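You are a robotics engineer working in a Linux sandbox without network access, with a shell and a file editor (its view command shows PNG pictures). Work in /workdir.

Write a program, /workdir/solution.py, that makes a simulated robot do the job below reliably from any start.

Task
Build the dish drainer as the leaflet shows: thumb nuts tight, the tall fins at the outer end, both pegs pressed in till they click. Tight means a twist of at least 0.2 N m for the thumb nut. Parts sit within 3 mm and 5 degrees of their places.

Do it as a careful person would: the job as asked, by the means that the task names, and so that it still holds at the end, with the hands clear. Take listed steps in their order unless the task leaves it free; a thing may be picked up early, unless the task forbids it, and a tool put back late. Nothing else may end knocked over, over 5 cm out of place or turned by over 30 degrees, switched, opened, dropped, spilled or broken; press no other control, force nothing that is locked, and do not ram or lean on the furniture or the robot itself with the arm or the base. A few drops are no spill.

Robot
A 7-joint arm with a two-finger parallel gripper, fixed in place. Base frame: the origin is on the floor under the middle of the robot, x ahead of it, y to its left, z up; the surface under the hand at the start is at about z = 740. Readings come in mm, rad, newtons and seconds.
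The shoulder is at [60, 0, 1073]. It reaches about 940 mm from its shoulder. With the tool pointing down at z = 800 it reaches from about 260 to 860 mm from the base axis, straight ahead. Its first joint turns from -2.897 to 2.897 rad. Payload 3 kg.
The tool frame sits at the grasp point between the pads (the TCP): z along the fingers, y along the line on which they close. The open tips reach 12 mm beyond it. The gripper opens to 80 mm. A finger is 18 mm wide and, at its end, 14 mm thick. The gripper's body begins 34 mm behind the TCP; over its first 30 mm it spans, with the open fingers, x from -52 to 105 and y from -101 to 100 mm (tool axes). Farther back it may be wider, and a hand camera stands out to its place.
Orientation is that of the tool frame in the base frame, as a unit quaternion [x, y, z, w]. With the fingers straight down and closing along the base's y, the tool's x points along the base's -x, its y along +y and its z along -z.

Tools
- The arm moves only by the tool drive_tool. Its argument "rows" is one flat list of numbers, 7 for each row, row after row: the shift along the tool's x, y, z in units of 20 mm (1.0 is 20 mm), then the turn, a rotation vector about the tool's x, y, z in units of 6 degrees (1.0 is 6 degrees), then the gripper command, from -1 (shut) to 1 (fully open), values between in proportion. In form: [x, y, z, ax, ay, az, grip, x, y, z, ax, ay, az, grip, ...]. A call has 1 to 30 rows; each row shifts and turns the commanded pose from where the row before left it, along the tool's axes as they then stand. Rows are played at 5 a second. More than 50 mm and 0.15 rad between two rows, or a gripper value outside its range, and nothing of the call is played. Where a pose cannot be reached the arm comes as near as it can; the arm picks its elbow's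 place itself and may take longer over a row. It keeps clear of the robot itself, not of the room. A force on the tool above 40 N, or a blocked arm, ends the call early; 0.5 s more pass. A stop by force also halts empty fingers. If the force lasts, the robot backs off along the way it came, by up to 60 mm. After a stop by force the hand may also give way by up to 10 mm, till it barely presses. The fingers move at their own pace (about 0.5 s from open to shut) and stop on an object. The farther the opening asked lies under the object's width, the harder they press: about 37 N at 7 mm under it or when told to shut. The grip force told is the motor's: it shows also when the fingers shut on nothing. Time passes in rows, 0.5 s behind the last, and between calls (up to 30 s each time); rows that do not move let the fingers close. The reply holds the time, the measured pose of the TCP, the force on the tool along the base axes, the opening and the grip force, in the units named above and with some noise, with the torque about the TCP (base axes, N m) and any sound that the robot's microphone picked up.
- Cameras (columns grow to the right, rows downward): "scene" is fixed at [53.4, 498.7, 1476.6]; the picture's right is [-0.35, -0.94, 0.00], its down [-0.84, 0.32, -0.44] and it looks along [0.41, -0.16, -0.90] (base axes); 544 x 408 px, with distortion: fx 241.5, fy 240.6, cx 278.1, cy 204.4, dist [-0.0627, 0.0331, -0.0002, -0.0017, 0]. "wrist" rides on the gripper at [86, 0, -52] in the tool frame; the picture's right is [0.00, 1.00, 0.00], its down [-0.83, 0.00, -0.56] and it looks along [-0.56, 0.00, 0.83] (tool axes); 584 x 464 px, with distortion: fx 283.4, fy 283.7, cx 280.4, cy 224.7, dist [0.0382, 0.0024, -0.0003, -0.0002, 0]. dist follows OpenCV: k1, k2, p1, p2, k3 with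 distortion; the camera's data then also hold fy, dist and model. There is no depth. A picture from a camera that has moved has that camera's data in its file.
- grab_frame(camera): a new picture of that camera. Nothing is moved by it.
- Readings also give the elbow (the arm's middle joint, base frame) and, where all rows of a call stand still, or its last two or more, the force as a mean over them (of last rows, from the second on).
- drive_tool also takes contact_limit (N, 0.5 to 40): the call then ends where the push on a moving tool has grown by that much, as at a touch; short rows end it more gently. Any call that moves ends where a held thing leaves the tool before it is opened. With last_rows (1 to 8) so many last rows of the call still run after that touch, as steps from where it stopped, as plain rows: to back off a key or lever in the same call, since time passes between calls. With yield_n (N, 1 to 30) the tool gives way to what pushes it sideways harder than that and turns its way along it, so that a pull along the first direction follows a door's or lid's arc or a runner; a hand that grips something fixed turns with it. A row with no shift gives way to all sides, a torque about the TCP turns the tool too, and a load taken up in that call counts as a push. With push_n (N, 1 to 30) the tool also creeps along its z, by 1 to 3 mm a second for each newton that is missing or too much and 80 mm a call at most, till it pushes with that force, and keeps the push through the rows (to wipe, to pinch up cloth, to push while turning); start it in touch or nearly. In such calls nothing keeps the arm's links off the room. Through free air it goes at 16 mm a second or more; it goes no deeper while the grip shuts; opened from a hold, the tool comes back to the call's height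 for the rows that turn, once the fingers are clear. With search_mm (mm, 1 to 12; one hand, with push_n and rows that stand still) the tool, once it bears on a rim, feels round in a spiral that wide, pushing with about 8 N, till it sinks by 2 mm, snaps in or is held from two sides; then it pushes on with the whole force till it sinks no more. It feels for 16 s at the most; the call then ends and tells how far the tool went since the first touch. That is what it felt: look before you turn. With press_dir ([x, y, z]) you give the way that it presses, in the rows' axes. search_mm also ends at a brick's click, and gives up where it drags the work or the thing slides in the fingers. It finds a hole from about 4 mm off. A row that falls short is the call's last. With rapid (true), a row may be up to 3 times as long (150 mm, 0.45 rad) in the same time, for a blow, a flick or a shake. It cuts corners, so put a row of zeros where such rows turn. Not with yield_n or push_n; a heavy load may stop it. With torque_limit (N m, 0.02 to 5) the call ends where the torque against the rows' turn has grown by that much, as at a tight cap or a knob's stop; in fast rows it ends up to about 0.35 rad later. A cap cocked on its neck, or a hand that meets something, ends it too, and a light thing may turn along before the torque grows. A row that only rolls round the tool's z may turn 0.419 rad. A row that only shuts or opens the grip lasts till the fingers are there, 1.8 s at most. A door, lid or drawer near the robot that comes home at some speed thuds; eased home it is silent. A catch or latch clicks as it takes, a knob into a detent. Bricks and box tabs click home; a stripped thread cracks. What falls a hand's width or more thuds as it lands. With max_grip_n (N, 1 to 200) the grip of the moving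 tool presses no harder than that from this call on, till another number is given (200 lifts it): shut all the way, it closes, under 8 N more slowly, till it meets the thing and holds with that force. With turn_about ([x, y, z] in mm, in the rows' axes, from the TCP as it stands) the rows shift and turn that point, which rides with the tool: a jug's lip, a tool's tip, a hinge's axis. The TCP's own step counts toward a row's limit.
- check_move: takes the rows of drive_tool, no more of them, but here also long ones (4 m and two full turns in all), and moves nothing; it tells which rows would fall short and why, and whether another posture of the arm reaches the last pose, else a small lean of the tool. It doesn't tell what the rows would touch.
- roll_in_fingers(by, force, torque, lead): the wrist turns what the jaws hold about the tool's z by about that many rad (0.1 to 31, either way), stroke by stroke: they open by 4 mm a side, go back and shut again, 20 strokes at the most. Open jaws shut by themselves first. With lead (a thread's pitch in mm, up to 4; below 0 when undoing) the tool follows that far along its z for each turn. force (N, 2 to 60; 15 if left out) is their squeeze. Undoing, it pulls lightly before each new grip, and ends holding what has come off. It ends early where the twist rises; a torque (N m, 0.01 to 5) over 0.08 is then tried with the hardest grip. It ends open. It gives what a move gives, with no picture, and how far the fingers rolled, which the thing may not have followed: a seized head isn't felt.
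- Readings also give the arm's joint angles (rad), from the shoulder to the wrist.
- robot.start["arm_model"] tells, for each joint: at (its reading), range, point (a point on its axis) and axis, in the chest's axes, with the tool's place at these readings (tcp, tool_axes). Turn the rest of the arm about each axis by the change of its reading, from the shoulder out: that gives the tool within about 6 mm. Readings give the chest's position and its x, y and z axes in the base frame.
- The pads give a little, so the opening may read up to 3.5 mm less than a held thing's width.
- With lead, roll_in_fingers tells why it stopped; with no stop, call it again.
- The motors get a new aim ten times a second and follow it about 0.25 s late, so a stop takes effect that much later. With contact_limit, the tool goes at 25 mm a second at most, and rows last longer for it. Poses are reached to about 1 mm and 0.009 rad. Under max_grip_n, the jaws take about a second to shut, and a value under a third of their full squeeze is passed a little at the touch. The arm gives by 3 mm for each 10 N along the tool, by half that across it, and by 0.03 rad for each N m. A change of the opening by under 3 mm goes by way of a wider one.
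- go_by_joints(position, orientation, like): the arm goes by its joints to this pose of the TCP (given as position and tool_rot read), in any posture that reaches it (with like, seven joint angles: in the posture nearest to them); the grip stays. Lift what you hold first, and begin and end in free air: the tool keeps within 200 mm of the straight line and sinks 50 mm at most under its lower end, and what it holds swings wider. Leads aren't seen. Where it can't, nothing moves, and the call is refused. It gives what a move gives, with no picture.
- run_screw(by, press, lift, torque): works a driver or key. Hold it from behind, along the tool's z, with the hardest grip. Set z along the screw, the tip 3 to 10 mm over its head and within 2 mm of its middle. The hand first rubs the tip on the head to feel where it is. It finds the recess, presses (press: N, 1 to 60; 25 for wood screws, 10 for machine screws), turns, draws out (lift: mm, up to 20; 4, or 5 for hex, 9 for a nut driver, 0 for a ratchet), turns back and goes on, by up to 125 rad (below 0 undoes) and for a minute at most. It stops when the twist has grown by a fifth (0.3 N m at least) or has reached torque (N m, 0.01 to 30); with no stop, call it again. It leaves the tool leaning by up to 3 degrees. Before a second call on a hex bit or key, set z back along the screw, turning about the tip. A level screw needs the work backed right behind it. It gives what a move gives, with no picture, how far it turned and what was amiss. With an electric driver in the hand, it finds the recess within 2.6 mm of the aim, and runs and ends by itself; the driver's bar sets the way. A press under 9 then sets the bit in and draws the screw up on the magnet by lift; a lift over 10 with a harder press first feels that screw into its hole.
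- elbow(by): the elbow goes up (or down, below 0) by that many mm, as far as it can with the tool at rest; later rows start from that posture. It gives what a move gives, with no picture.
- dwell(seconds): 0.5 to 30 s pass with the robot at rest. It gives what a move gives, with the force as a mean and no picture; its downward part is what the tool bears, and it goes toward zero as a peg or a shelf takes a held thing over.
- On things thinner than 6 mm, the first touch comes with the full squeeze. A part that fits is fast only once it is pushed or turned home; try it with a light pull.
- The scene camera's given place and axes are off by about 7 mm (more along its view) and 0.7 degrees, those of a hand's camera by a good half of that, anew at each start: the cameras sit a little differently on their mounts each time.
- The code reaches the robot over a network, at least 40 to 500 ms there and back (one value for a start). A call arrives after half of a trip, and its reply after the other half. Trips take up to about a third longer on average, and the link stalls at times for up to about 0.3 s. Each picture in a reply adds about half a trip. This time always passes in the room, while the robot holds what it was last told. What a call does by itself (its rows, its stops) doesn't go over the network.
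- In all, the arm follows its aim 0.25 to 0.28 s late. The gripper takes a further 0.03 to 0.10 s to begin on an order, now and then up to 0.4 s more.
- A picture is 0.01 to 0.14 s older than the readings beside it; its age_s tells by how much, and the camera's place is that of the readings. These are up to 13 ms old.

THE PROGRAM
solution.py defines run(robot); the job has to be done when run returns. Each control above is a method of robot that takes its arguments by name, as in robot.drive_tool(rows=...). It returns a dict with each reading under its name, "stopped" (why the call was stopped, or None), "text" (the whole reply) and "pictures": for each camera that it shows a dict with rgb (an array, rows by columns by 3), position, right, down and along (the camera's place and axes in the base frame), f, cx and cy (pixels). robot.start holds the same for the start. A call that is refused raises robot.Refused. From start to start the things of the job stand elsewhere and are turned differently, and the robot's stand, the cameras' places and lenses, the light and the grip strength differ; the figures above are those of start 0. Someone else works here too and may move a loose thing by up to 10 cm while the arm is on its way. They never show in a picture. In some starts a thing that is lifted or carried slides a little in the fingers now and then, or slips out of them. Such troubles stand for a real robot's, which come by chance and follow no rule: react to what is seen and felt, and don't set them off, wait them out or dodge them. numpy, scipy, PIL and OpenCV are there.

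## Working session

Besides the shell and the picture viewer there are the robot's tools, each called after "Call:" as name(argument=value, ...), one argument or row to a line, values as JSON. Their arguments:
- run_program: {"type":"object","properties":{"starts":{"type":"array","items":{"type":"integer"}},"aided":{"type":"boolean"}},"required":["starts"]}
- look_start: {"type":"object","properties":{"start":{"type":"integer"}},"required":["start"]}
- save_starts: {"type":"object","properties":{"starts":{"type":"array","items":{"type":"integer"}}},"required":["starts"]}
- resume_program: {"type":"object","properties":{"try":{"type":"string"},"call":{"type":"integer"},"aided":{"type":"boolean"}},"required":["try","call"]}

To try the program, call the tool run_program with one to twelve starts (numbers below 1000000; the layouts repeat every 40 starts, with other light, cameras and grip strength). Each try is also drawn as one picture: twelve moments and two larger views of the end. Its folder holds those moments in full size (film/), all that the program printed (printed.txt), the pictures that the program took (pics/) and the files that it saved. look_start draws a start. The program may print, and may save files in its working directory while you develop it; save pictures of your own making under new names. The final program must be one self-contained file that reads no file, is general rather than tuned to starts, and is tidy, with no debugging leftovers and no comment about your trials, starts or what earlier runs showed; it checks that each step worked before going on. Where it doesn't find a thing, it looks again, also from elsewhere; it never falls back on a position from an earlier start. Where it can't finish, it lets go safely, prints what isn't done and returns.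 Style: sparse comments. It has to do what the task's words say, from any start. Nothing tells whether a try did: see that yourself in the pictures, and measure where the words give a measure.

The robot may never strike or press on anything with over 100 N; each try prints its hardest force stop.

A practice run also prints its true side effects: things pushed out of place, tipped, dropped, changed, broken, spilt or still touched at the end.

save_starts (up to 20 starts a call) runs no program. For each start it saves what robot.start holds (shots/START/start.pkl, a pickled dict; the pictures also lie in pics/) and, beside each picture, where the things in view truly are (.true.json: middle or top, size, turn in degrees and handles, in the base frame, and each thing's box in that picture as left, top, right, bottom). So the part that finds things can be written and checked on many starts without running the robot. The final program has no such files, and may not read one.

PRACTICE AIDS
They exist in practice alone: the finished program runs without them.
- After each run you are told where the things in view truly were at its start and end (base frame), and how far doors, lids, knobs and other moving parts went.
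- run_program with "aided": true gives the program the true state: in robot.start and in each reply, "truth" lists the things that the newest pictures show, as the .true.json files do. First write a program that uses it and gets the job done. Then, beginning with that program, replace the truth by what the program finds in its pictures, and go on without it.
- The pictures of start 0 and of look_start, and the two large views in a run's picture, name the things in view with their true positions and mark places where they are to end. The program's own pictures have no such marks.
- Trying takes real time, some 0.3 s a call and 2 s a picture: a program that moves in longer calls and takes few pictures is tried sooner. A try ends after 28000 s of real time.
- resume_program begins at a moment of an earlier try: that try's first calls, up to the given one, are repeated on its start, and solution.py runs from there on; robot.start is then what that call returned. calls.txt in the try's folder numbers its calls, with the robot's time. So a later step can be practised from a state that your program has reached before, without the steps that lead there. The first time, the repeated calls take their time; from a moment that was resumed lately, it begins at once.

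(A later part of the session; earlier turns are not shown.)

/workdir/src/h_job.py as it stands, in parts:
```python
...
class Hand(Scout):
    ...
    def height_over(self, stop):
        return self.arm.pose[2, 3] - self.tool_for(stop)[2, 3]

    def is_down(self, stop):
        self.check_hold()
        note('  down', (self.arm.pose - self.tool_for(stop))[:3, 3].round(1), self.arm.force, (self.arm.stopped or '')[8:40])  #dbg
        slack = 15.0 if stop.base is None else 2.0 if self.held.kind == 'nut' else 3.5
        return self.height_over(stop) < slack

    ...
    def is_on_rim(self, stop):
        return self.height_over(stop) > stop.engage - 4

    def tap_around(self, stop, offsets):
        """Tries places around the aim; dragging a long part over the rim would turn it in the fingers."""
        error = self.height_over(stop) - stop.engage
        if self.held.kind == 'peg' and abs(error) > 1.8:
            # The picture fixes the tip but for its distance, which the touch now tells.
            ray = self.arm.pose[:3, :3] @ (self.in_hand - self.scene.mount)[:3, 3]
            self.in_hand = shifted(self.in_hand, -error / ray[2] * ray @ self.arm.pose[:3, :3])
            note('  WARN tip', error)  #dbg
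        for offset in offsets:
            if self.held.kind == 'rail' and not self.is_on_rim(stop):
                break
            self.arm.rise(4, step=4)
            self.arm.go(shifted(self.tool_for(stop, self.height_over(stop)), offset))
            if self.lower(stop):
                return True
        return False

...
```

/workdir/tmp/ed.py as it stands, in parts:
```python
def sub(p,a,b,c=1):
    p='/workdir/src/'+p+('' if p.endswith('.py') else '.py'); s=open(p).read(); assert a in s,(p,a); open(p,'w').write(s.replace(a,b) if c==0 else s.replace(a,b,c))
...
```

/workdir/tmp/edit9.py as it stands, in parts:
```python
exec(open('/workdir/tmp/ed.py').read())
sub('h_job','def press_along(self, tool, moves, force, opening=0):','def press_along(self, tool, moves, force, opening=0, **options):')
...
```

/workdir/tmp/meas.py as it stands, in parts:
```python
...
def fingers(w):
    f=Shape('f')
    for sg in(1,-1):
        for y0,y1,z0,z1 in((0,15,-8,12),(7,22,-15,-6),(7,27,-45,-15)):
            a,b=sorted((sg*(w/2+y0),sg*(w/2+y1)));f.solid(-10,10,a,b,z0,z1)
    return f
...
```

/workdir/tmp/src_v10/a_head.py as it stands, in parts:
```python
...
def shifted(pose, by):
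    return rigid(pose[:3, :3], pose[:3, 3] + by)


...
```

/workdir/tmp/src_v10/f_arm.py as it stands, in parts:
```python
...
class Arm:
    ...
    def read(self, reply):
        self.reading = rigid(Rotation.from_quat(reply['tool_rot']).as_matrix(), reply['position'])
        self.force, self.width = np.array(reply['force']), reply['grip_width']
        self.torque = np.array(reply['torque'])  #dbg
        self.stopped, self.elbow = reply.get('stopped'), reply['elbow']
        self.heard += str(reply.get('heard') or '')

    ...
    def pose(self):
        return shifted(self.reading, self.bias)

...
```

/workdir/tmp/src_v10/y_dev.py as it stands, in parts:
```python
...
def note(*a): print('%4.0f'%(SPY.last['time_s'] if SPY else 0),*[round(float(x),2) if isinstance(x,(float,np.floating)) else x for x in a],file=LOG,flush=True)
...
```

```bash
cd /workdir; cat > tmp/pegs.py <<'E'
import sys,glob,re
nums=lambda s:[float(x) for x in re.findall(r'-?\d+\.?\d*',s)]
for d in sorted(sum([glob.glob('/workdir/runs/%s*'%a) for a in sys.argv[1:]],[])):
    try: L=open(d+'/log.txt').read().splitlines()
    except: continue
    out=[];on=False;np_=0
    for l in L:
        if ' pick ' in l:
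            on='pick peg' in l
            if on: out.append('|')
        if not on: continue
        if ' to ' in l and 'slab' not in l: out.append('STAND')
        if 'in hand' in l: out.append('h')
        if ' down [' in l: out.append('%.1f'%nums(l.split('[')[1])[2])
        if 'WARN tip' in l: out.append('(%.1f)'%float(l.split()[-1]))
        if ' press ' in l:
            np_+=1
            if 'snap' in l or 'click' in l: out.append('P%d'%np_); np_=0
    print(d[-12:],' '.join(out)[:330])
E
python3 tmp/pegs.py 038 039 042; grep -h -B3 -A6 " press " runs/042_start233/log.txt | cut -c1-120 | head -40
```

```text
042_start228 | h 5.9 3.5 (-2.5) 9.1 9.2 9.1 5.8 9.2 9.4 8.9 9.4 8.2 9.3 9.2 9.4 h 4.0 4.0 (-2.0) 9.0 7.5 9.4 8.5 9.3 9.3 9.2 9.1 9.3 9.2 9.3 9.2 h 7.5 7.3 4.1 7.5 7.3 7.3 7.6 7.0 7.4 7.5 7.6 7.7 7.4 7.5 STAND h 0.7 | h 3.6 3.6 (-2.4) 8.4 8.4 9.0 6.3 9.1 9.3 9.0 9.1 8.5 9.2 9.2 7.8 h 3.7 3.7 (-2.3) 8.7 6.6 9.6 8.6 9.6 9.6 9.4 9.4 9.6 9.7 9.5 
042_start229 | h 6.1 6.0 4.0 6.0 5.9 6.9 6.5 6.3 7.2 6.8 6.5 7.3 6.7 7.1 h 3.5 P11 | h 3.5 P11
042_start230 | h 5.1 3.2 P11 | h 3.6 3.6 (-2.4) 9.1 8.3 9.0 8.3 9.0 8.9 6.0 9.1 8.4 9.1 8.9 8.9 h 3.6 3.6 (-2.5) 9.0 8.3 8.9 6.1 9.1 9.1 8.3 9.1 9.0 9.2 9.2 9.0 h 3.8 3.4 P11
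042_start231 | h 5.9 4.1 (-1.9) 7.9 5.1 8.3 8.5 8.2 7.5 7.0 8.4 7.8 8.6 8.2 8.4 h 4.0 4.0 (-2.0) 5.7 8.8 8.9 8.2 9.1 9.1 8.4 9.0 9.0 9.0 8.9 9.0 h 7.2 6.3 4.1 7.3 7.6 7.0 7.3 7.5 7.6 7.5 7.2 7.4 7.4 7.4 STAND h 0.6 | h 6.2 6.2 6.4 6.3 5.2 6.3 2.8 P10 | h 3.2 P11
042_start232 | h 2.8 P11 | h 3.0 P11
042_start233 | h 2.8 P12 | h 6.2 6.0 3.4 P12
042_start234 | h 3.4 P11 | h 3.2 P11
042_start235 | h 4.1 3.8 (-2.2) 9.0 9.1 9.2 7.9 9.2 9.2 8.7 9.2 5.8 9.2 9.1 4.8 h 7.3 7.1 5.0 7.8 7.4 6.8 7.6 7.4 7.6 7.8 7.4 7.6 7.6 7.6 h 4.1 4.3 4.5 6.3 7.2 7.4 7.2 7.2 7.4 7.3 7.4 7.3 7.2 7.4 STAND h 0.5 | h 3.9 3.6 (-2.4) 8.8 9.4 9.3 8.3 9.4 8.6 9.2 9.4 8.2 9.3 9.0 6.1 h 6.0 5.9 7.0 6.3 6.6 7.1 7.1 7.2 7.2 7.2 7.1 7.0 7.2 7.1 h 4.0 4.0 
042_start236 | h 3.3 P11 | h 3.4 P11
042_start237 | h 6.0 5.4 3.2 P11 | h 2.8 P12
042_start238 | h 3.4 P11 | h 3.3 P12
042_start239 | h 3.5 P10 | h 6.0 3.0 P10
1328   in hand 0.94 0.89 0.84 0.86 0.75 [ 0.   0.   0.1 -0.1 -0.1 -0. ]
1328   slab [-0.3 -0.5 -0.1] 0.96 169
1336   down [0.2 0.1 2.8] [-0.5  0.2  0.5] in row 16: the force on the tool
1337   press -0.1 
1338   press 2.0 
1340   press 2.9 
1341   press 3.5 
1342   press 5.6 
1343   press 6.9 
1344   press 8.6 
1345   press 9.6 
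1346   press 10.6 
1348   press 11.5 
1349   press 12.0 
1350   HEARD snap
1350   press 9.3 snap
1355   [p0783]
1355   slab [0.3 0.2 0. ] 0.96 170
1355   sits peg [-0.2  1.4  0.8 -0.3 -0.   0. ] 0.96
1355 pick peg [696.9 217.9 809.3] w 16.8 at [  0.   0. 112.] tool [18.  0. -0.] cost 0
1358   [p0785]
1358   seen 0.87 [-0.1  0.1 -0.  -0.  -0.  -0. ]
--
1377   down [ 1.5 -0.   6.2] [-1.2 -0.1 -0.4] in row 9: the force on the tool 
1379   down [ 1.3 -0.   6. ] [-0.9 -0.2  0.3] in row 5: the force on the tool 
1384   down [ 0.2 -0.2  3.4] [-0.1  0.   0.1] in row 12: the force on the tool
1385   press 0.2 
1386   press 1.9 
1387   press 4.1 
1388   press 2.8 
1390   press 5.1 
1391   press 7.1 
1392   press 6.0 
1393   press 9.3 
1394   press 10.0 
1395   press 11.9 
1396   press 10.3 
1398   HEARD snap
1398   press 9.6 snap
1402   [p0817]
```

```bash
cd /workdir; awk '$1>=1890' runs/042_start228/log.txt | grep -v "\[p[0-9]*\]$" | cut -c1-150 | head -70
```

```text
1892   down [ 0.4  0.5 14.2] [-0.8  0.6  1. ] in row 5: the force on the tool 
1894   down [ 0.2  0.5 13.9] [-0.8  0.3  0.3] in row 5: the force on the tool 
1894   WARN tip 1.92
1903   down [0.1 0.7 0.8] [-0.5  0.5  0.1] in row 30: the force on the tool
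1928   sits short fin [-0.6 -0.1  0.1 -0.1  0.3 -0.7] 0.90
1928   sits tall fin [ 0.1  0.1 -0.3  0.  -0.3 -0.7] 0.93
1928   sits tall fin [ 0.1  0.1 -0.2 -0.  -0.1 -0.7] 0.92
1928   sits short fin [ 0.1  0.3 -0.1 -0.1 -0.4 -0.7] 0.96
1928   sits short fin [-0.6  0.1 -0.2  0.1  0.3 -0.6] 0.92
1928   sits tall fin [-0.   0.3 -0.3  0.1 -0.  -0.7] 0.92
1928   sits divider [ 0.4 -0.6  0.   0.1  0.   0. ] 0.83
1928   caught 0.81 0.65 0.43 0.74 0.72 0.69
1928   sits holder [-0.2 -0.5 -0.2  0.3  0.1  0.1] 0.81
1928 pick peg [764.5  38.6 808.4] w 16.8 at [  0.   0. 112.] tool [19.  0. -0.] cost 0
1936   seen 0.94 [ 0.6 -0.1 -0.  -0.  -0.   0. ]
1939   seen 1.00 [-0.1 -0.  -0.  -0.  -0.   0. ]
1943   width 15.7 [ 0.1 -0.1  0.3] [-1.   0.2 -0.6  0.2  0.2 -0.2] None
1946   lifted True 15.7 [ 0.7 -0.7 -0.2]
1946   to slab [565. 294. 751.] up [0. 0. 1.] tool [27. -0.  0.]
1950   LOST [565.7 293.8 907.5] stopped in row 16: the held thing left the tool; the commanded pose is now the measured one 
1951   SETBACK the peg slipped out of the fingers
1961   slab [ 0. -0. -0.] 0.90 219
1961   fallen peg [604. 303. 773.] up [-9.1  0.   4.2] 0.59 0.42
1977   fallen peg [601. 306. 774.] up [-9.5  0.  -3.1] 0.58 0.56
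1992   slab [-0.2  0.   0. ] 0.95 220
1992   fallen peg [604. 307. 779.] up [-9.6  0.  -2.7] 0.59 0.38
2006   fallen peg [602. 305. 770.] up [-9.8  0.  -2.2] 0.51 0.40
2022   slab [ 0.2 -0.2 -0.1] 0.86 175
2022   fallen peg [602. 306. 764.] up [-10.  -0.  -0.] 0.75 0.43
2036   fallen peg [602. 306. 766.] up [-10.    0.    0.3] 0.71 0.55
2051 drag peg [602. 306. 766.] at [578. 324. 787.] by [ -60. -104.    0.] 0.0
2066   touch True [ 1.4  0.1 -1. ] [-0.6 -0.4  1.1]
2070   dragged [-24.4 -49.2 -10.9] [ 0.3 -0.1  0.2] stopped in row 18: the force on the tool changed by as much as was asked; the commanded pose now l
2075   travel None [28.5 48.8  0.9]
2081   elbow 27 -> 8 [-0.   0.5  0.  -0.1 -0.1 -0. ] None
2087   slab [-0.  -1.5  0.1] 0.90 194
2087   fallen peg [604. 299. 763.] up [-10.  -0.   0.] 0.65 0.50
2100   elbow 27 -> 4 [-0.1  0.3 -0.4 -0.1 -0.   0.1] None
2103   fallen peg [603. 298. 765.] up [-10.   0.   0.] 0.61 0.50
2112   elbow 27 -> 5 [ 0.3 -0.1 -0.3  0.1 -0.  -0.1] None
2117   slab [-0.2  0.5  0. ] 0.88 176
2117   fallen peg [389.  32. 804.] up [-8.   0.   6.1] 0.46 0.21
2134   fallen peg [392.   5. 784.] up [-7.9  0.   6.1] 0.30 0.16
2148   slab [0.3 0.7 0.1] 0.86 155
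2148   fallen peg [603. 298. 764.] up [-10.  -0.  -0.] 0.71 0.42
2162   fallen peg [601. 295. 767.] up [-9.8  0.   1.8] 0.63 0.59
2176   slab [ 0.1 -0.2 -0.1] 0.66 183
2176   fallen peg [ 446. -172.  770.] up [-9.1  0.  -4.2] 0.43 0.23
2192   fallen peg [ 485. -205.  777.] up [-8.4  0.   5.4] 0.39 0.21
2208   slab [-0.2  0.7 -0.1] 0.91 220
2208   fallen peg [606. 293. 762.] up [-10.    0.    0.7] 0.68 0.48
2223   fallen peg [603. 298. 766.] up [-10.    0.    0.3] 0.61 0.51
2238   slab [-0.2 -0.2 -0.1] 0.79 92
2238   fallen peg [ 807. -218.  748.] up [-10.   0.   0.] 0.41 0.21
2254   fallen peg [ 836. -263.  775.] up [-9.1  0.   4.1] 0.41 0.24
2267   elbow 40 -> 4 [ 0.   0.2  0.  -0.  -0.   0. ] None
2273   slab [-0.1 -0.   0. ] 0.82 76
2273   fallen peg [-19. 399. 797.] up [-7.4  0.   6.7] 0.38 0.19
2290   slab [-0.2  0.3  0. ] 0.83 123
2290   fallen peg [250. 599. 761.] up [-9.9  0.  -1.2] 0.25 0.13
2304   slab [-0. -0.  0.] 0.95 22
2304   fallen peg [-54. 661. 787.] up [-9.3  0.  -3.8] 0.37 0.19
2322   slab [ 0.2 -0.2 -0.1] 0.72 185
2322   fallen peg [601. 293. 768.] up [-10.    0.   -0.9] 0.58 0.45
2338   fallen peg [600. 295. 767.] up [-9.9  0.  -1.4] 0.59 0.51
2352 drag peg [599. 293. 767.] at [575. 311. 783.] by [ -60. -104.    0.] 0.0
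2367   touch True [-0.8  0.1  0.8] [-0.1  0.2 -0.7]
2370   dragged [-17.4 -31.   -7.7] [-0.3  0.8 -0.1] stopped in row 13: the force on the tool changed by as much as was asked; the commanded pose now l
2376   travel None [36.2 68.3  0.7]
2386   slab [ 0.2 -0.8 -0. ] 0.71 203
```

View /workdir/runs/042_start228/film.png

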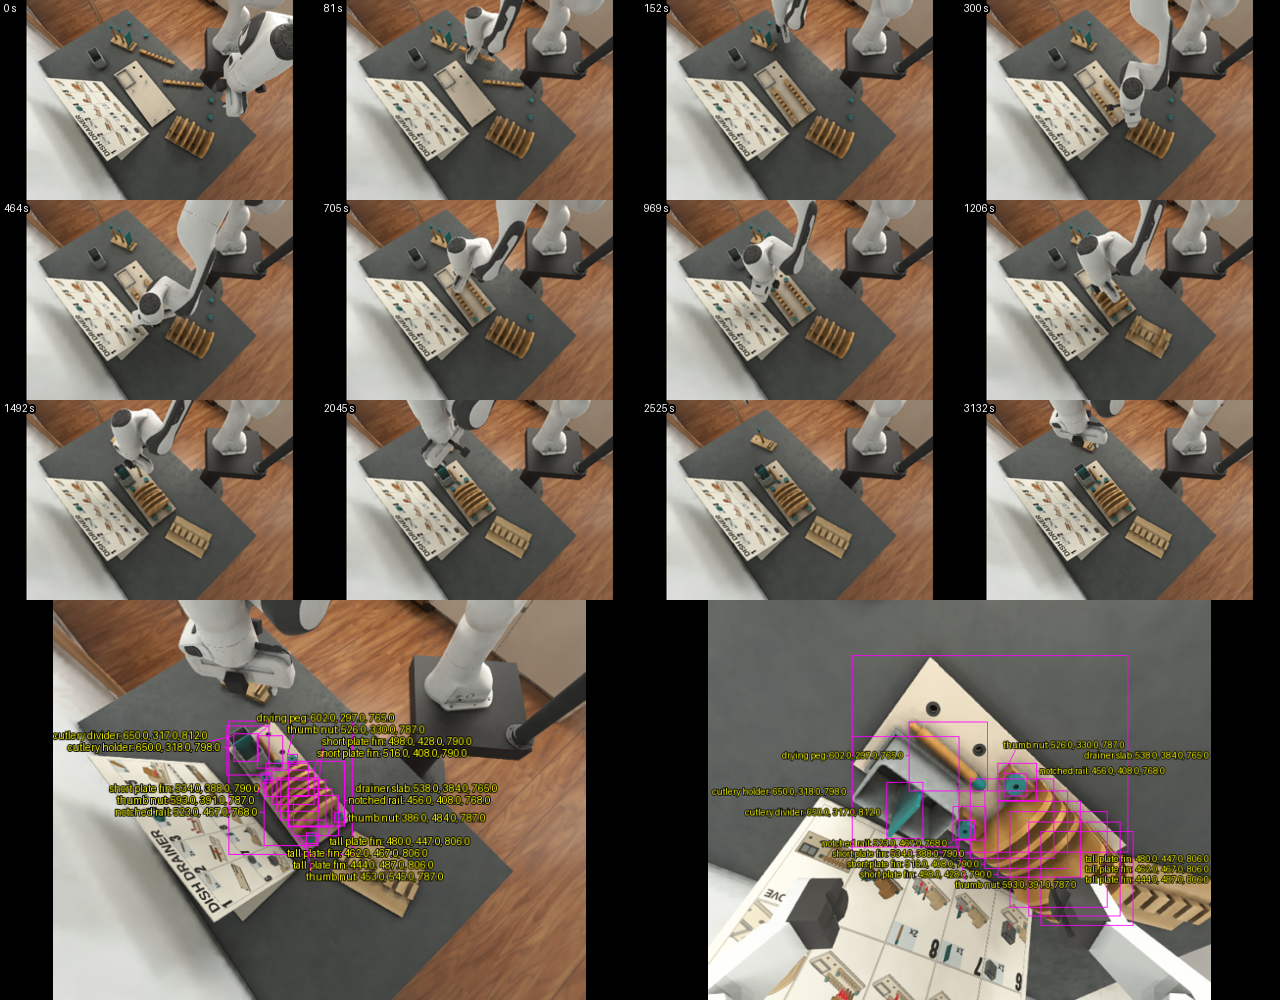

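```bash
cd /workdir; for d in runs/042*; do echo $d $(ls -l --time-style=+%H:%M $d/film.png | awk '{print $6}') $(ls $d/*.pkl | wc -l) $(ls -ltr --time-style=+%H:%M $d/*.pkl | awk '{print $6}' | sed -n '1p;$p'); done; uptime; nproc; ps aux --sort=-%cpu | head -5 | cut -c1-150; cat tmp/lib.py tmp/drop_tail.py src/x_common.py src/y_dev.py; sed -n 296,318p src/h_job.py; df -h /workdir | tail -1
```

```text
runs/042_start228 00:00 279 12:51 14:24
runs/042_start229 00:00 102 12:50 13:26
runs/042_start230 00:00 110 12:50 13:30
runs/042_start231 00:00 137 12:51 13:37
runs/042_start232 00:00 102 12:50 13:26
runs/042_start233 00:00 100 12:51 13:27
runs/042_start234 00:00 101 12:51 13:24
runs/042_start235 00:00 129 12:50 13:43
runs/042_start236 00:00 101 12:50 13:23
runs/042_start237 00:00 109 12:50 13:24
runs/042_start238 00:00 100 12:50 13:24
runs/042_start239 00:00 104 12:50 13:25
 14:34:38 up  2:08,  0 users,  load average: 0.00, 0.20, 0.47
2
USER       PID %CPU %MEM    VSZ   RSS TTY      STAT START   TIME COMMAND
agent     4444  2.4  0.0   5516  2716 ?        S    14:34   0:00 bash /dev/fd/3
root         1  0.7  0.3  65304 13072 ?        S<Ll 12:26   0:59 /process_api --firecracker-init --addr 0.0.0.0:2024 --max-ws-buffer-size 32768 --bloc
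root       405  0.3  0.0      0     0 ?        I    12:26   0:27 [kdamond.0]
import glob,pickle,time,sys,os
_src=''.join(open(f).read() for f in sorted(glob.glob('/workdir/src/[a-w]_*.py')))
open('/workdir/tmp/_all.py','w').write(_src)
exec(compile(_src,'/workdir/tmp/_all.py','exec'))
np.set_printoptions(suppress=True,precision=2,linewidth=200)
def note(*a): print(*a) if 'QUIET' not in os.environ else 0
exec(open('/workdir/src/x_common.py').read())
def load(f):
    o=pickle.load(open(f,'rb')); v=View(o['pictures']['wrist'],o['grip_width']); v.o=o; return v
def scene_of(v):
    sc=Scene(); sc.mount=v.o['mount']; sc.tint=v.o['tint']
    for k,p,s in v.o['parts']:
        q=Part(k,p); q.seat=s; sc.parts.append(q)
    sc.table=sc.of('slab')[0].pose[2,3]-17 if sc.of('slab') else 740
    return sc
# practice only: lets parts go on purpose, to exercise the recovery
RNG=np.random.default_rng(); DROP={'left':None,'armed':False}
P={'rail':0,'nut':0,'tall fin':0.25,'short fin':0.25,'holder':0.5,'divider':0.7,'peg':0.6}
_play=Arm.play
def play(self,rows,**o):
    if DROP['left'] is not None and self.opening==0 and np.any(rows):
        k=DROP['left']
        if k<len(rows):
            DROP['left']=None
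            if k: _play(self,rows[:k],**o)
            if RNG.random()<0.7:
                a=RNG.uniform(0,6.3); self.aim=self.pose; DROP['left']=None
                if self.aim[2,3]<900: self.rise(25)
                self.go(self.aim@twist([0,0,0,25*np.cos(a),25*np.sin(a),0]))
            self.opening=min(80,self.width+14); _play(self,[np.zeros(6)]); note('  DROPPED',self.pose[:3,3].round())
            self.opening=0; _play(self,[np.zeros(6)]*3)
            self.stopped='the held thing left the tool'; self.aim=self.pose
            return False
        DROP['left']=k-len(rows)-3
        if DROP['left']<0: DROP['left']=0
    return _play(self,rows,**o)
Arm.play=play
_pick=Hand.pick
def pick(self,part,grip):
    _j=self.arm.jaws
    def jaws(opening,squeeze=200):
        _j(opening,squeeze)
        if opening==0 and DROP['armed']: DROP['armed']=False; DROP['left']=int(RNG.integers(5,22))
    self.arm.jaws=jaws
    try: _pick(self,part,grip)
    finally: self.arm.jaws=_j
Hand.pick=pick
_look2=Hand.look
def look(self):
    DROP['left']=None if self.held else DROP['left']
    return _look2(self)
Hand.look=look
Job.screw=lambda self,nut: None
_check=Job.check
Job.check=lambda self,part,views: True if part.kind=='nut' else _check(self,part,views)
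def _run(robot):
    robot=Spy(robot); job=Job(robot); job.survey()
    for kind,seat in STEPS:
        if SPY.last['time_s']>1100: break
        if kind=='nut': continue
        DROP['armed']=RNG.random()<P[kind]; DROP['left']=None; t=SPY.last['time_s']
        try: job.install(kind,seat)
        except Failed as e:
            note('FAILED',kind,e); print('FAILED',kind,e); job.give_up()
            lost=[p for p in job.scene.loose(kind) if p.stray]
            for p in lost: p.kind='x'
            STOCK[kind]=len(job.scene.of(kind))
            if kind=='rail': break
KINDS={'drainer slab':'slab','notched rail':'rail','tall plate fin':'tall fin','short plate fin':'short fin','cutlery holder':'holder','cutlery divider':'divider','drying peg':'peg','thumb nut':'nut','peg holder':'stand','fin holder':'rack'}
def true_parts(things):
    out=[]
    for t in things:
        k=KINDS.get(t['name'])
        if k: out.append(Part(k,frame(t['centre'][0],t['centre'][1],t['foot_top_z'][0]+(17 if k=='slab' else 0),t.get('yaw',0))))
    return out
def overlay(scene,view,parts=None,k=2):
    im=cv2.resize(view.rgb[:,:,::-1].astype(np.uint8),None,fx=k,fy=k,interpolation=cv2.INTER_CUBIC)
    for part in (scene.parts if parts is None else parts):
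        _,px,n=scene.outline(part,view)
        if not len(px): continue
        off,st=view.nearest_edges(px,n,2)
        for p,o,s in zip(px,off,st):
            cv2.circle(im,tuple(int(a) for a in np.round((p*k+(k-1)/2)*16)),10*k,(0,255,0) if abs(o)<1 and s>2.5 else (255,0,255),-1,cv2.LINE_AA,4)
    return im[::-1,::-1].copy()
import pickle,traceback,time
np.set_printoptions(suppress=True,precision=1,linewidth=200)
SPY=None
def note(*a): print('%4.0f'%(SPY.last['time_s'] if SPY else 0),*[round(float(x),2) if isinstance(x,(float,np.floating)) else x for x in a],file=LOG,flush=True)
LOG=open('log.txt','w') if 'lib' not in globals().get('__mode__','') else None
class Spy:
    def __init__(s,robot):
        global SPY; SPY=s
        s.r=robot; s.start=robot.start; s.Refused=robot.Refused; s.n=0; s.last=robot.start; s.truth=robot.start.get('truth',[])
    def __getattr__(s,name):
        f=getattr(s.r,name)
        def call(**kw):
            o=f(**kw); s.n+=1
            if 'position' in o: s.last=o
            if 'truth' in o: s.truth=o['truth']
            if o.get('stopped') and not any(w in o['stopped'] for w in('as much as was asked','torque grew','left the tool','it sank')): note('  WARN STOP',name,{k:v for k,v in kw.items() if k!='rows'},o['stopped'][:160],o['force'])
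            if o.get('heard'): note('  HEARD',o['heard'])
            s.reply=o
            return o
        return call
_look=Hand.look
def look(self):
    v=_look(self); r=self.arm.robot; n=r.n
    o={**r.last,**r.reply,'mount':self.scene.mount,'tint':self.scene.tint,'parts':[(p.kind,p.pose,p.seat) for p in self.scene.parts],'held':self.scene.parts.index(self.held) if self.held else None}
    pickle.dump(o,open('p%04d.pkl'%n,'wb')); note('  [p%04d]'%n)
    return v
Hand.look=look
_run=run
def run(robot):
    try: _run(robot)
    except Exception: note(traceback.format_exc()); print(traceback.format_exc()[-600:])
    note('END')
        arm.jaws(opening, 10)
        arm.go(tool @ frame(z=-20), step=12)
        touched = not arm.go(tool @ frame(z=8), step=2, contact_limit=3)
        note('  touch', touched, (arm.pose - tool)[:3, 3], arm.force)  #dbg
        if touched:
            path = [move @ arm.aim for move in moves]
            length = norm((path[0] - arm.aim)[:3, 3])
            arm.go(*path, step=min(4.2, 1 + length / 8), turn=3, push_n=force, **options)
        note('  dragged', (arm.pose - tool)[:3, 3], arm.force, arm.stopped)  #dbg
        arm.rise(70, step=10)

    def drag(self, part):
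        """Slides or turns a part that cannot be gripped where it lies."""
        self.counts['misses'] = 0
        tool, move, opening = plan_drag(self.scene, part)
        note('drag', part.kind, part.middle.round(), 'at', tool[:3, 3].round(), 'by', (carry(move, part.middle) - part.middle).round(), heading(move[:3, 0]))  #dbg
        force = 14 if opening else 5
        self.press_along(tool, [move], force, opening, contact_limit=force + 10)
        part.pose = move @ part.pose
        self.forget(part)

    def nudge(self, part):
        """Presses a peg home, or draws a fin that has stuck upright and rocks it down."""
/dev/vda        252G  5.2G   76G   7% /
```

```bash
cd /workdir; sed -n 150,268p src/b_shapes.py; awk '$1>=2560' runs/042_start228/log.txt | cut -c1-150 | head -30
```

```text
    return shape


def divider_shape():
    shape = Shape('teal')
    corners = oblong(-2.5, 2.5, -25, 25)
    shape.prism(corners, 0, 102)
    for z in (0, 102):
        for side in (-1, 1):
            shape.line((2.5 * side, -25, z), (2.5 * side, 25, z))
            shape.line((-2.5, 25 * side, z), (2.5, 25 * side, z), step=1.0)
    for corner in corners:
        shape.line((*corner, 0), (*corner, 102))
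    return shape


def peg_shape():
    shape = Shape('wood')
    shape.rod(0, 0, 4.2, 0, 12, 'any', bare=(2, 2))
    shape.rod(0, 0, 7.5, 12, 104.4, bare=(4, 4))
    shape.rod(0, 0, 8.47, 104.4, 119, 'teal', bare=(2, 3))
    shape.prism(ring(0, 0, 3.5, 10), 119, 124.2, 'teal')
    for z, radius in ((0, 4.2), (12, 7.5), (104.4, 8.47)):
        shape.circle(0, 0, z, radius, 16)
    return shape


def rack_shape():
    shape = Shape('wood', 5.0)
    shape.block(-110, 110, -68, 68, 0, 8)
    for x in np.arange(-3, 4) * 34.0:
        shape.prism(oblong(max(x - 11, -110), min(x + 11, 110), -20, 20), 8, 24)
    return shape


def stand_shape():
    shape = Shape('wood', 5.0)
    shape.block(-85, 85, -32, 32, 0, 18)
    for x in (-63, -49):
        shape.block(x - 3.5, x + 3.5, -25, 25, 18, 36)
    for _, x, _ in STAND_SLOTS[1:]:
        shape.circle(x, 0, 18, 5.6, 16)
    return shape


LEAFLET = frame(z=4, pitch=30)


def leaflet_shape():
    shape = Shape('pale', 8.0)
    corners = carry(LEAFLET, [(0, -211, 0), (0, 211, 0), (0, 211, 302), (0, -211, 302)])
    for a, b in zip(corners, np.roll(corners, 1, 0)):
        shape.line(a, b)
    shape.prism(oblong(0, 4, -211, 211), 0, 302, pose=LEAFLET, step=9.0)
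    return shape


SHAPES = {'slab': slab_shape(), 'rail': rail_shape(), 'nut': nut_shape(),
          'holder': holder_shape(), 'divider': divider_shape(), 'peg': peg_shape(),
          'rack': rack_shape(), 'stand': stand_shape(), 'leaflet': leaflet_shape(),
          **{kind: fin_shape(height) for kind, height in FIN_HEIGHTS.items()}}


ROUND = ('nut', 'peg')
# These stand loosely in a slot or a hole, and may lean there.
SLOTTED = (*FIN_HEIGHTS, 'divider', 'peg')
# Pitch and roll of the ways in which each part can lie.
RESTS = {kind: [(0, 0), (90, 0), (-90, 0)] for kind in STOCK}
RESTS['nut'] += [(180, 0)]
RESTS['rail'] = RESTS['holder'] = RESTS['nut'] + [(0, 90), (0, -90)]
# How far above its seat a part first meets the drainer.
ENGAGE = {'rail': 33, 'nut': 11, 'tall fin': 21, 'short fin': 21, 'holder': 9, 'divider': 79, 'peg': 11.4}


def resting(kind, pitch=0.0, roll=0.0, lift=0.0):
    pose = frame(pitch=pitch, roll=roll)
    skin = carry(pose, SHAPES[kind].skin)
    return shifted(pose, (*-(skin.min(0) + skin.max(0))[:2] / 2, lift - skin[:, 2].min()))


@functools.lru_cache(None)
def twins(kind):
    """The turns that leave a part looking the same."""
    turns = [frame(yaw=yaw) for yaw in range(0, 360, 15 if kind in ROUND else 180)]
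    return turns + [turn @ frame(z=102, roll=180) for turn in turns if kind == 'divider']


FLARE = 0.48


def finger_shape(width):
    """Both fingers in the tool frame: straight tips, flaring out further back."""
    shape = Shape('any')
    for yaw in (0, 180):
        pose = frame(yaw=yaw) @ frame(y=width / 2, yaw=90, roll=90)
        shape.prism(oblong(0, 15, -7, 12), -10, 10, pose=pose, step=30)
        shape.prism(np.array([(8, -50), (35, -50), (15, -7), (3, -7)]), -11, 11, pose=pose, step=30)
    return shape


BODY_BOXES = np.array([[(-24, -101, -50), (24, 101, -34)], [(-32, -102, -105), (32, 102, -50)],
                       [(70, -22, -85), (113, 22, -44)], [(30, -22, -115), (95, 22, -70)],
                       [(-56, -22, -105), (-30, 22, -49)], [(-56, -56, -260), (56, 56, -100)]])


class Part:
    def __init__(self, kind, pose):
        self.kind, self.shape, self.pose = kind, SHAPES[kind], pose
        self.seat, self.stray = None, False

    @property
    def middle(self):
        return carry(self.pose, self.shape.middle)

    @property
    def skin(self):
        return carry(self.pose, self.shape.skin)


2560   elbow 51 -> 6 [-0.3 -0.   0.3 -0.   0.   0. ] None
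2562   [p1397]
2565   [p1399]
2565   slab [-0.1 -0.1  0. ] 0.64 88
2565   fallen peg [-40. 416. 768.] up [-9.3  0.  -3.6] 0.36 0.19
2575   [p1401]
2579   [p1403]
2582   [p1405]
2582   slab [-0.1  0.4 -0. ] 0.98 83
2590   [p1407]
2593   [p1409]
2596   [p1411]
2596   slab [-0.  -0.1  0. ] 0.93 27
2596   fallen peg [-107.  769.  773.] up [-9.   0.   4.3] 0.39 0.22
2606   [p1413]
2610   [p1415]
2613   [p1417]
2613   slab [ 0.2 -0.2 -0.1] 0.70 190
2613   fallen peg [600. 293. 768.] up [-10.   0.  -1.] 0.57 0.46
2622   [p1419]
2625   [p1421]
2628   [p1423]
2628   fallen peg [603. 298. 766.] up [-10.    0.    0.3] 0.58 0.52
2636   [p1425]
2639   [p1427]
2642   [p1429]
2642   SETBACK no way was found to pick up the peg
2677   [p1431]
2680   [p1433]
2683   [p1435]
```

```bash
cd /workdir; python3 - <<'E'
exec(open('/workdir/tmp/ed.py').read())
sub('h_job', """        slack = 15.0 if stop.base is None else 2.0 if self.held.kind == 'nut' else 3.5
""", """        slack = 15.0 if stop.base is None else {'nut': 2.0, 'peg': 5.0}.get(self.held.kind, 3.5)
""")
sub('h_job', """    def tap_around(self, stop, offsets):
        \"\"\"Tries places around the aim; dragging a long part over the rim would turn it in the fingers.\"\"\"
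        error = self.height_over(stop) - stop.engage
        if self.held.kind == 'peg' and abs(error) > 1.8:
            # The picture fixes the tip but for its distance, which the touch now tells.
            ray = self.arm.pose[:3, :3] @ (self.in_hand - self.scene.mount)[:3, 3]
            self.in_hand = shifted(self.in_hand, -error / ray[2] * ray @ self.arm.pose[:3, :3])
            note('  WARN tip', error)  #dbg
        for offset in offsets:
            if self.held.kind == 'rail' and not self.is_on_rim(stop):
                break
""", """    def feel_tip(self, stop):
        \"\"\"The picture fixes the tip of a peg but for its distance, which a touch on the rim tells.\"\"\"
        error = self.height_over(stop) - stop.engage - 1.2
        if not -2.5 < error < 0.7:
            ray = self.arm.pose[:3, :3] @ (self.in_hand - self.scene.mount)[:3, 3]
            self.in_hand = shifted(self.in_hand, -error / ray[2] * ray @ self.arm.pose[:3, :3])
            note('  WARN tip', error)  #dbg

    def tap_around(self, stop, offsets):
        \"\"\"Tries places around the aim; dragging a long part over the rim would turn it in the fingers.\"\"\"
        for offset in offsets:
            if self.held.kind == 'rail' and not self.is_on_rim(stop):
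                break
            if self.held.kind == 'peg':
                self.feel_tip(stop)
""")
E
cat tmp/ov.py; python3 tmp/ov.py tmp/o.png 3 1 runs/042_start228/p1419.pkl runs/042_start228/p1421.pkl runs/042_start228/p1423.pkl runs/042_start228/p1425.pkl runs/042_start228/p1427.pkl runs/042_start228/p1429.pkl; cat src/d_scene.py src/c_view.py
```

```text
exec(open('/workdir/tmp/lib.py').read())
# ov.py out cols scale files...
out,cols,k=sys.argv[1],int(sys.argv[2]),float(sys.argv[3]); ims=[]
for f in sys.argv[4:]:
    v=load(f); im=cv2.resize(overlay(scene_of(v),v,[] if 'RAW' in os.environ else None),None,fx=k/2,fy=k/2,interpolation=cv2.INTER_AREA)
    cv2.putText(im,f.split('/')[-1][:-4],(3,16),0,0.55,(0,0,255),2); ims.append(im)
while len(ims)%cols: ims.append(np.zeros_like(ims[0]))
cv2.imwrite(out,np.vstack([np.hstack(ims[i:i+cols]) for i in range(0,len(ims),cols)]))
ON_TABLE = np.array([10.0, 10.0, 0.2, 0.05, 0.05, 8.0])
# Ways to slip in the fingers: the sag, the spans to search, the play of the fit, and a penalty.
SLIPS = ((0, (0, 0, 0), (0.4, 0.4, 0.6), 0.0), (0, (0, 0, 0), (2, 2, 3), 0.05),
         (7, (0, 7, 0), (0.4, 2, 0.6), 0.1), (0, (0, 0, 30), (0.4, 0.4, 3), 0.08),
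         (0, (10, 12, 14), (2, 2, 3), 0.17))
# Height, roll and pitch of the ways in which a part gets caught above its seat.
CAUGHT = {'holder': [(4.5, 8.8, 0), (4.5, -8.8, 0), (4.5, 0, 5.2), (4.5, 0, -5.2), (9, 0, 0)],
          **dict.fromkeys(FIN_HEIGHTS, [(3, 0, 0), (5.3, 6.5, 0), (5.3, -6.5, 0), (10.7, 0, 0)])}


class Scene:
    """The parts as far as they are known, and the means to measure them in pictures."""

    def __init__(self):
        self.parts = []
        self.mount = CAMERA_MOUNT.copy()
        self.table, self.border = TABLE, None
        self.tint = np.ones(3)

    def of(self, kind):
        return [part for part in self.parts if part.kind == kind]

    def loose(self, kind):
        return [part for part in self.of(kind) if part.seat is None]

    def lacks(self, kind):
        return len(self.of(kind)) < STOCK[kind]

    def load_of(self, tray):
        return [part for part in self.parts if part.kind in ENGAGE and part.seat is None
                and (abs(carry(inv(tray.pose), part.middle)) < tray.shape.high)[:2].all()]

    def balance(self, views):
        """Takes the grey table top as the neutral colour."""
        rgb = np.vstack([view.rgb[view.size[1] // 3::4, ::4].reshape(-1, 3) for view in views])
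        grey = (np.ptp(rgb, axis=1) < 0.25 * rgb.max(1)) & (abs(rgb.mean(1) - 90) < 45)
        self.tint = np.median(rgb[grey] / rgb[grey].mean(1, keepdims=True), axis=0)

    def shade(self, rgb, colour):
        """How much like the named colour these pixels are, from 0 to 1."""
        red, green, blue = np.moveaxis(rgb / self.tint.astype(np.float32) + 3, -1, 0)
        warmth = (red - blue) / (red + blue)
        wood, teal = ramp(warmth, 0.16, 0.25), ramp((green - red) / (green + red), 0.06, 0.14)
        if colour in ('wood', 'teal'):
            return wood if colour == 'wood' else teal
        return (1 - wood) * (1 - teal) * (ramp(green, 110, 145) if colour == 'pale'
                                          else ramp(warmth, 0.09, 0.05))

    def in_sight(self, points, view, own=None):
        camera = view.tool @ self.mount
        seen = view.covers(carry(inv(camera), points))
        screens = [(view.fingers, view.tool, 1.5)]
        screens += [(part.shape, view.carried.get(part, part.pose), 0.3)
                    for part in self.parts if part is not own]
        screens += [(own.shape, own.pose, -0.3)] if own else []
        for shape, pose, grow in screens:
            if seen.any():
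                back = inv(pose)
                seen[seen] = ~shape.hides(carry(back, points[seen]), carry(back, camera[:3, 3]), grow)
        return seen

    def outline(self, part, view):
        """The part's visible edge points: in the room, in the picture, and their normals there."""
        camera = view.tool @ self.mount
        points, tangents = part.shape.edges(carry(inv(part.pose), camera[:3, 3]))
        points, tangents = carry(part.pose, points), tangents @ part.pose[:3, :3].T
        local = carry(inv(camera), points)
        pixels = view.pixels(local)
        along = view.pixels(local + 0.5 * tangents @ camera[:3, :3]) - pixels
        length = norm(along, axis=1)
        keep = self.in_sight(points, view, part) & (length * local[:, 2] > 0.12 * view.focus[0])
        return points[keep], pixels[keep], along[keep, ::-1] * (-1, 1) / length[keep, None]

    def search(self, part, views, pivot, spans, count=9):
        """Moves the part to the best of a grid of poses around the pivot."""
        grid = np.array(list(itertools.product(
            *[np.linspace(-span, span, count) if span else [0.0] for span in spans])))
        turns = Rotation.from_rotvec(grid[:, 3:], degrees=True).as_matrix()
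        merit = np.zeros(len(grid))
        for view in views:
            points, _, normals = self.outline(part, view)
            skip = len(points) // 150 + 1
            moved = carry(inv(pivot), points[::skip]) @ turns.transpose(0, 2, 1) + grid[:, None, :3]
            pixels = view.pixels(carry(inv(view.tool @ self.mount) @ pivot, moved))
            merit += skip * (sample(view.field, pixels) * doubled(normals[::skip])).sum((1, 2))
        best = grid[np.argmax(merit - 1e-3 * norm(grid, axis=1))]
        part.pose = pivot @ twist(best) @ inv(pivot) @ part.pose

    def fit(self, part, views, pivot, spread, reaches=(4, 3, 2, 2), calibrate=False):
        """Draws the model onto the edges in the pictures; may correct the camera's mount too."""
        first, mount = part.pose, self.mount
        stiffness = 1 / np.r_[spread, [10, 10, 10, 1, 1, 1] if calibrate else [1e-4] * 6] ** 2
        change = np.zeros(12)
        for reach in reaches:
            slopes, misses, weights = [np.zeros((0, 12))], [[]], [[]]
            for view in views:
                points, pixels, normals = self.outline(part, view)
                if not len(points):
                    continue
                offsets, strength = view.nearest_edges(pixels, normals, reach)
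                camera = view.tool @ self.mount
                local = carry(inv(camera), points)
                pull = np.column_stack([((view.pixels(local + 0.1 * axis) - pixels) * normals).sum(1)
                                        for axis in np.eye(3)]) / 0.1
                push = pull @ camera[:3, :3].T @ pivot[:3, :3]
                lever = carry(inv(pivot), points) - change[:3]
                slopes.append(np.c_[push, np.radians(np.cross(lever, push)),
                                    -pull, -np.radians(np.cross(local, pull))])
                misses.append(offsets)
                weights.append(ramp(strength, 2, 12))
            slopes, misses, weights = map(np.concatenate, (slopes, misses, weights))
            step = np.zeros(12)
            for width in np.geomspace(reach, max(0.5, reach / 5), 10):
                trust = weights / (1 + ((slopes @ step - misses) / width) ** 2) ** 2
                step = np.linalg.solve(slopes.T @ (slopes * trust[:, None]) + np.diag(stiffness),
                                       slopes.T @ (trust * misses) - stiffness * change)
            change += step
            part.pose = pivot @ twist(change[:6]) @ inv(pivot) @ first
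            self.mount = mount @ twist(change[6:])

    def support(self, part, views):
        """The share of the part's visible edge points that the pictures bear out, and their number."""
        hits = total = 0
        for view in views:
            _, pixels, normals = self.outline(part, view)
            if len(pixels):
                offsets, strength = view.nearest_edges(pixels, normals, 2)
                aligned = (sample(view.field, pixels) * doubled(normals)).sum(1) > 0.05
                hits += np.sum((abs(offsets) < 1.3) & (strength > 2.5) & aligned)
                total += len(pixels)
        return hits / max(total, 1), total

    def hue(self, part, views):
        """How far the part's visible surface has the colours it should have, from 0 to 1."""
        shape, skip = part.shape, len(part.shape.skin) // 300 + 1
        paint, inner = shape.paint[::skip], shape.inner[::skip]
        shades = {colour: [] for colour in set(paint) - {'any'}}
        for view in views:
            seen = self.in_sight(part.skin[::skip], view, part)
            rgb = sample(view.rgb, view.pixels(carry(inv(view.tool @ self.mount) @ part.pose, inner)))
            for colour, found in shades.items():
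                found.extend(self.shade(rgb[seen & (paint == colour)], colour))
        weights = [min(len(found), 20) + 1e-6 for found in shades.values()]
        return np.average([np.mean(found or 0) for found in shades.values()], weights=weights)

    def likeness(self, part, views):
        share, count = self.support(part, views)
        return share * ramp(self.hue(part, views), 0.15, 0.6) * ramp(count, 0, 16)

    def best_views(self, part, views, count=4):
        def worth(view):
            distance = norm((view.tool @ self.mount)[:3, 3] - part.middle)
            return len(self.outline(part, view)[0]) / distance
        return sorted(views, key=worth, reverse=True)[:count]

    def settle(self, part, views, span=6.0, turn=3.0):
        """Fits a part that is roughly placed on level ground, and tells how well it is seen."""
        views = self.best_views(part, views)
        pivot = frame(*part.middle)
        self.search(part, views, pivot, (span, span, 0, 0, 0, turn * (part.kind not in ROUND)))
        self.fit(part, views, pivot, ON_TABLE * (1, 1, 1, 1, 1, 0.01 if part.kind in ROUND else 1))
        return self.likeness(part, views)

    def refine(self, part, views):
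        """Fits a part that is known well; it is moved to other edges only for a clearly better match."""
        start, trials = part.pose, []
        for span, penalty in ((0, 0.0), (4, 0.05)):
            part.pose = start
            trials.append((self.settle(part, views, span, span / 2) - penalty, part.pose))
        if part.kind in SLOTTED and start[2, 2] > 0.9:
            part.pose, sideways = start, 16.0 * (part.kind == 'peg')
            self.search(part, views, start, (0, 0, 0, sideways, 16, 0), 25)
            self.fit(part, views, start, (1, 1, 0.3, 0.1 + sideways / 4, 4, 0.5))
            trials.append((self.likeness(part, views) - 0.12, part.pose))
        likeness, part.pose = max(trials, key=lambda trial: trial[0])
        return likeness

    def fit_seated(self, part, views, seat):
        """Fits a part that should be in its seat, or has got caught on the way there."""
        part.pose, fin = seat, part.kind in FIN_HEIGHTS
        self.fit(part, views, seat, (1, 1, 1, 0.3, 3 if fin else 0.3, 0.3), (6, 4, 3, 2))
        trials = [(self.likeness(part, views), part.pose)]
        for height, roll, pitch in CAUGHT.get(part.kind, ()):
            part.pose, pivot = seat @ frame(z=height, roll=roll, pitch=pitch), seat @ frame(z=19)
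            spans = (0, 0, 3 if height < 4 else 1, 0, 12, 0) if fin else (7, 7, 0, 0, 0, 0)
            self.search(part, views, pivot, spans, 13)
            self.fit(part, views, pivot, (0.6, 1, 1, 0.6, 2 if fin else 0.6, 0.3))
            trials.append((self.likeness(part, views) - 0.03, part.pose))
        note('  caught', ' '.join('%.2f' % t[0] for t in trials)) if part.kind == 'holder' else 0  #dbg
        likeness, part.pose = max(trials, key=lambda trial: trial[0])
        return likeness

    def fit_held(self, part, view):
        """Fits a part in the fingers; the simplest slip that explains the picture is preferred."""
        start, tool, trials = part.pose, view.tool, []
        plumb = tool @ frame(pitch=heading(-tool[2, 2::-2]))
        askew = 1.0 if part.kind == 'peg' else 0.2
        for sag, (x, z, swing), (loose_x, loose_z, loose_swing), penalty in SLIPS:
            part.pose = shifted(start, sag * plumb[:3, 2])
            self.search(part, [view], plumb, (x, 0, z, 0, swing, 0), 21 if x else 41)
            self.fit(part, [view], plumb, (loose_x, 0.15, loose_z, askew, loose_swing, 0.2))
            trials.append((self.support(part, [view])[0] - penalty, part.pose))
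        _, part.pose = max(trials, key=lambda trial: trial[0])
        note('  in hand', ' '.join('%.2f' % t[0] for t in trials), untwist(inv(tool) @ part.pose @ inv(start) @ tool).round(1))  #dbg

    def overlaps(self, part):
        points = carry(part.pose, part.shape.inner[::3])
        inside = np.zeros(len(points), bool)
        for other in self.parts:
            local = carry(inv(other.pose), points)
            for planes in other.shape.solids:
                inside |= (local @ planes[:, :3].T + planes[:, 3]).max(1) < 0.5
        return inside.mean() > 0.2

    def is_reversed(self, holder, views):
        """Whether the holder's ends are mixed up: the open one shows ribs, the base is smoothly shaded."""
        x, y = np.mgrid[-40:41:2, -20:21:5].reshape(2, -1)
        smooth, votes = np.c_[x ** 0, x, y, x * x, x * y, y * y], 0.0
        for view, (z, sign) in itertools.product(views, ((83, -1), (-1, 1))):
            points = carry(holder.pose, np.c_[x, y, np.full(len(x), z)])
            camera, seen = view.tool @ self.mount, self.in_sight(points, view, holder)
            if seen.mean() > 0.3:
                grey = sample(view.rgb, view.pixels(carry(inv(camera), points[seen]))).mean(1)
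                detail = grey - smooth[seen] @ np.linalg.lstsq(smooth[seen], grey, rcond=None)[0]
                facing = abs(unit(camera[:3, 3] - points.mean(0)) @ holder.pose[:3, 2])
                votes += sign * facing ** 3 * min(detail.std() / grey.mean() - 0.07, 0.07)
        return votes > 0


def misfit(part, pose):
    """How far a part is from a pose, as a share of what is allowed."""
    turns = np.array([untwist(inv(pose @ twin) @ part.pose)[3:] for twin in twins(part.kind)])
    turn = norm(turns[:, :2] if part.kind in ROUND else turns, axis=1).min()
    return max(norm(part.middle - carry(pose, part.shape.middle)) / 3, turn / 5)


def ramp(value, low, high):
    return np.clip((value - low) / (high - low), 0, 1)


def sample(image, pixels, how=cv2.INTER_LINEAR):
    flat = pixels.reshape(-1, 2).astype(np.float32)
    grid = np.resize(flat, (len(flat) // 1024 + 1, 1024, 2))
    values = cv2.remap(image, grid, None, how, borderMode=cv2.BORDER_REPLICATE)
    depth = image.shape[2:]
    return values.reshape(-1, *depth)[:len(flat)].reshape(pixels.shape[:-1] + depth)


def edge_field(image, blur, strong):
    """Edge strength, up to one, along twice the edge's angle; clutter then sums to nothing."""
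    image = cv2.GaussianBlur(image, (0, 0), 0.8)
    dx, dy = (cv2.Sobel(image, cv2.CV_32F, i, 1 - i) / 8 for i in (1, 0))
    field = np.dstack([(dx * dx - dy * dy).sum(2), 2 * (dx * dy).sum(2)])
    field /= (dx * dx + dy * dy).sum(2)[..., None] + strong ** 2
    return cv2.GaussianBlur(field, (0, 0), blur)


def doubled(normals):
    return np.stack([normals[..., 0] ** 2 - normals[..., 1] ** 2,
                     2 * normals[..., 0] * normals[..., 1]], -1)


# The last rows of a wrist picture may show the gripper's body.
BODY_ROWS = 40


class View:
    """One wrist picture, with the poses of the tool, the fingers and what they carry."""

    def __init__(self, picture, width):
        axes = np.column_stack([picture[key] for key in ('right', 'down', 'along')])
        camera = rigid(Rotation.from_matrix(axes).as_matrix(), picture['position'])
        self.tool = camera @ inv(CAMERA_MOUNT)
        self.focus = np.array([picture['f'], picture.get('fy', picture['f'])])
        self.centre = np.array([picture['cx'], picture['cy']])
        self.lens = picture.get('dist', np.zeros(5))
        self.rgb = np.asarray(picture['rgb'], np.float32)[..., :3]
        self.size = np.array(self.rgb.shape[1::-1])
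        self.smooth = cv2.GaussianBlur(255 * (self.rgb / 255) ** 1.6, (0, 0), 0.7)
        self.field = edge_field(self.rgb, 1.2, 5.0)
        self.fingers, self.carried = finger_shape(width), {}

    def pixels(self, points):
        x, y = np.moveaxis(points[..., :2] / np.maximum(points[..., 2:], 1), -1, 0)
        k1, k2, p1, p2, k3 = self.lens
        r = np.minimum(x * x + y * y, 4)
        gain = 1 + r * (k1 + r * (k2 + r * k3))
        return self.centre + self.focus * np.stack(
            [x * gain + 2 * p1 * x * y + p2 * (r + 2 * x * x),
             y * gain + 2 * p2 * x * y + p1 * (r + 2 * y * y)], -1)

    def covers(self, points):
        pixels = self.pixels(points)
        inside = (pixels > 4) & (pixels < self.size - (5, BODY_ROWS))
        return inside.all(-1) & (points[..., 2] > 20)

    def free(self, mount):
        """A mask of the picture without its border and the fingers."""
        mask = np.zeros(self.size[::-1], np.float32)
        mask[5:-BODY_ROWS, 5:-5] = 1
        pixels = self.pixels(carry(inv(mount), self.fingers.skin)).clip(-2000, 2000)
        for finger in np.split(pixels.astype(np.int32), 2):
            cv2.fillConvexPoly(mask, cv2.convexHull(finger), 0)
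        return cv2.erode(mask, np.ones((7, 7), np.uint8))

    def nearest_edges(self, pixels, normals, reach):
        """How far along each normal the likeliest edge lies, and how strong it is."""
        steps = np.arange(-reach - 1.5, reach + 1.51, 0.5)
        lines = pixels[:, None] + steps[:, None] * normals[:, None]
        sideways = (normals[:, ::-1] * (-1, 1))[:, None]
        profile = sum(sample(self.smooth, lines + k * sideways, cv2.INTER_CUBIC) for k in (-1, 0, 1))
        slope = norm(profile[:, 4:] - profile[:, :-4], axis=2) / 6
        before, here, after, steps = slope[:, :-2], slope[:, 1:-1], slope[:, 2:], steps[3:-3]
        merit = np.sqrt(here) * np.exp(-(steps / reach) ** 2) * (here >= before) * (here > after)
        best = np.arange(len(pixels)), merit.argmax(1)
        bend = np.minimum(before[best] - 2 * here[best] + after[best], -1e-6)
        found = merit[best] > 0
        offsets = steps[best[1]] + 0.25 * (before[best] - after[best]) / bend * found
        return offsets, here[best] * found
```

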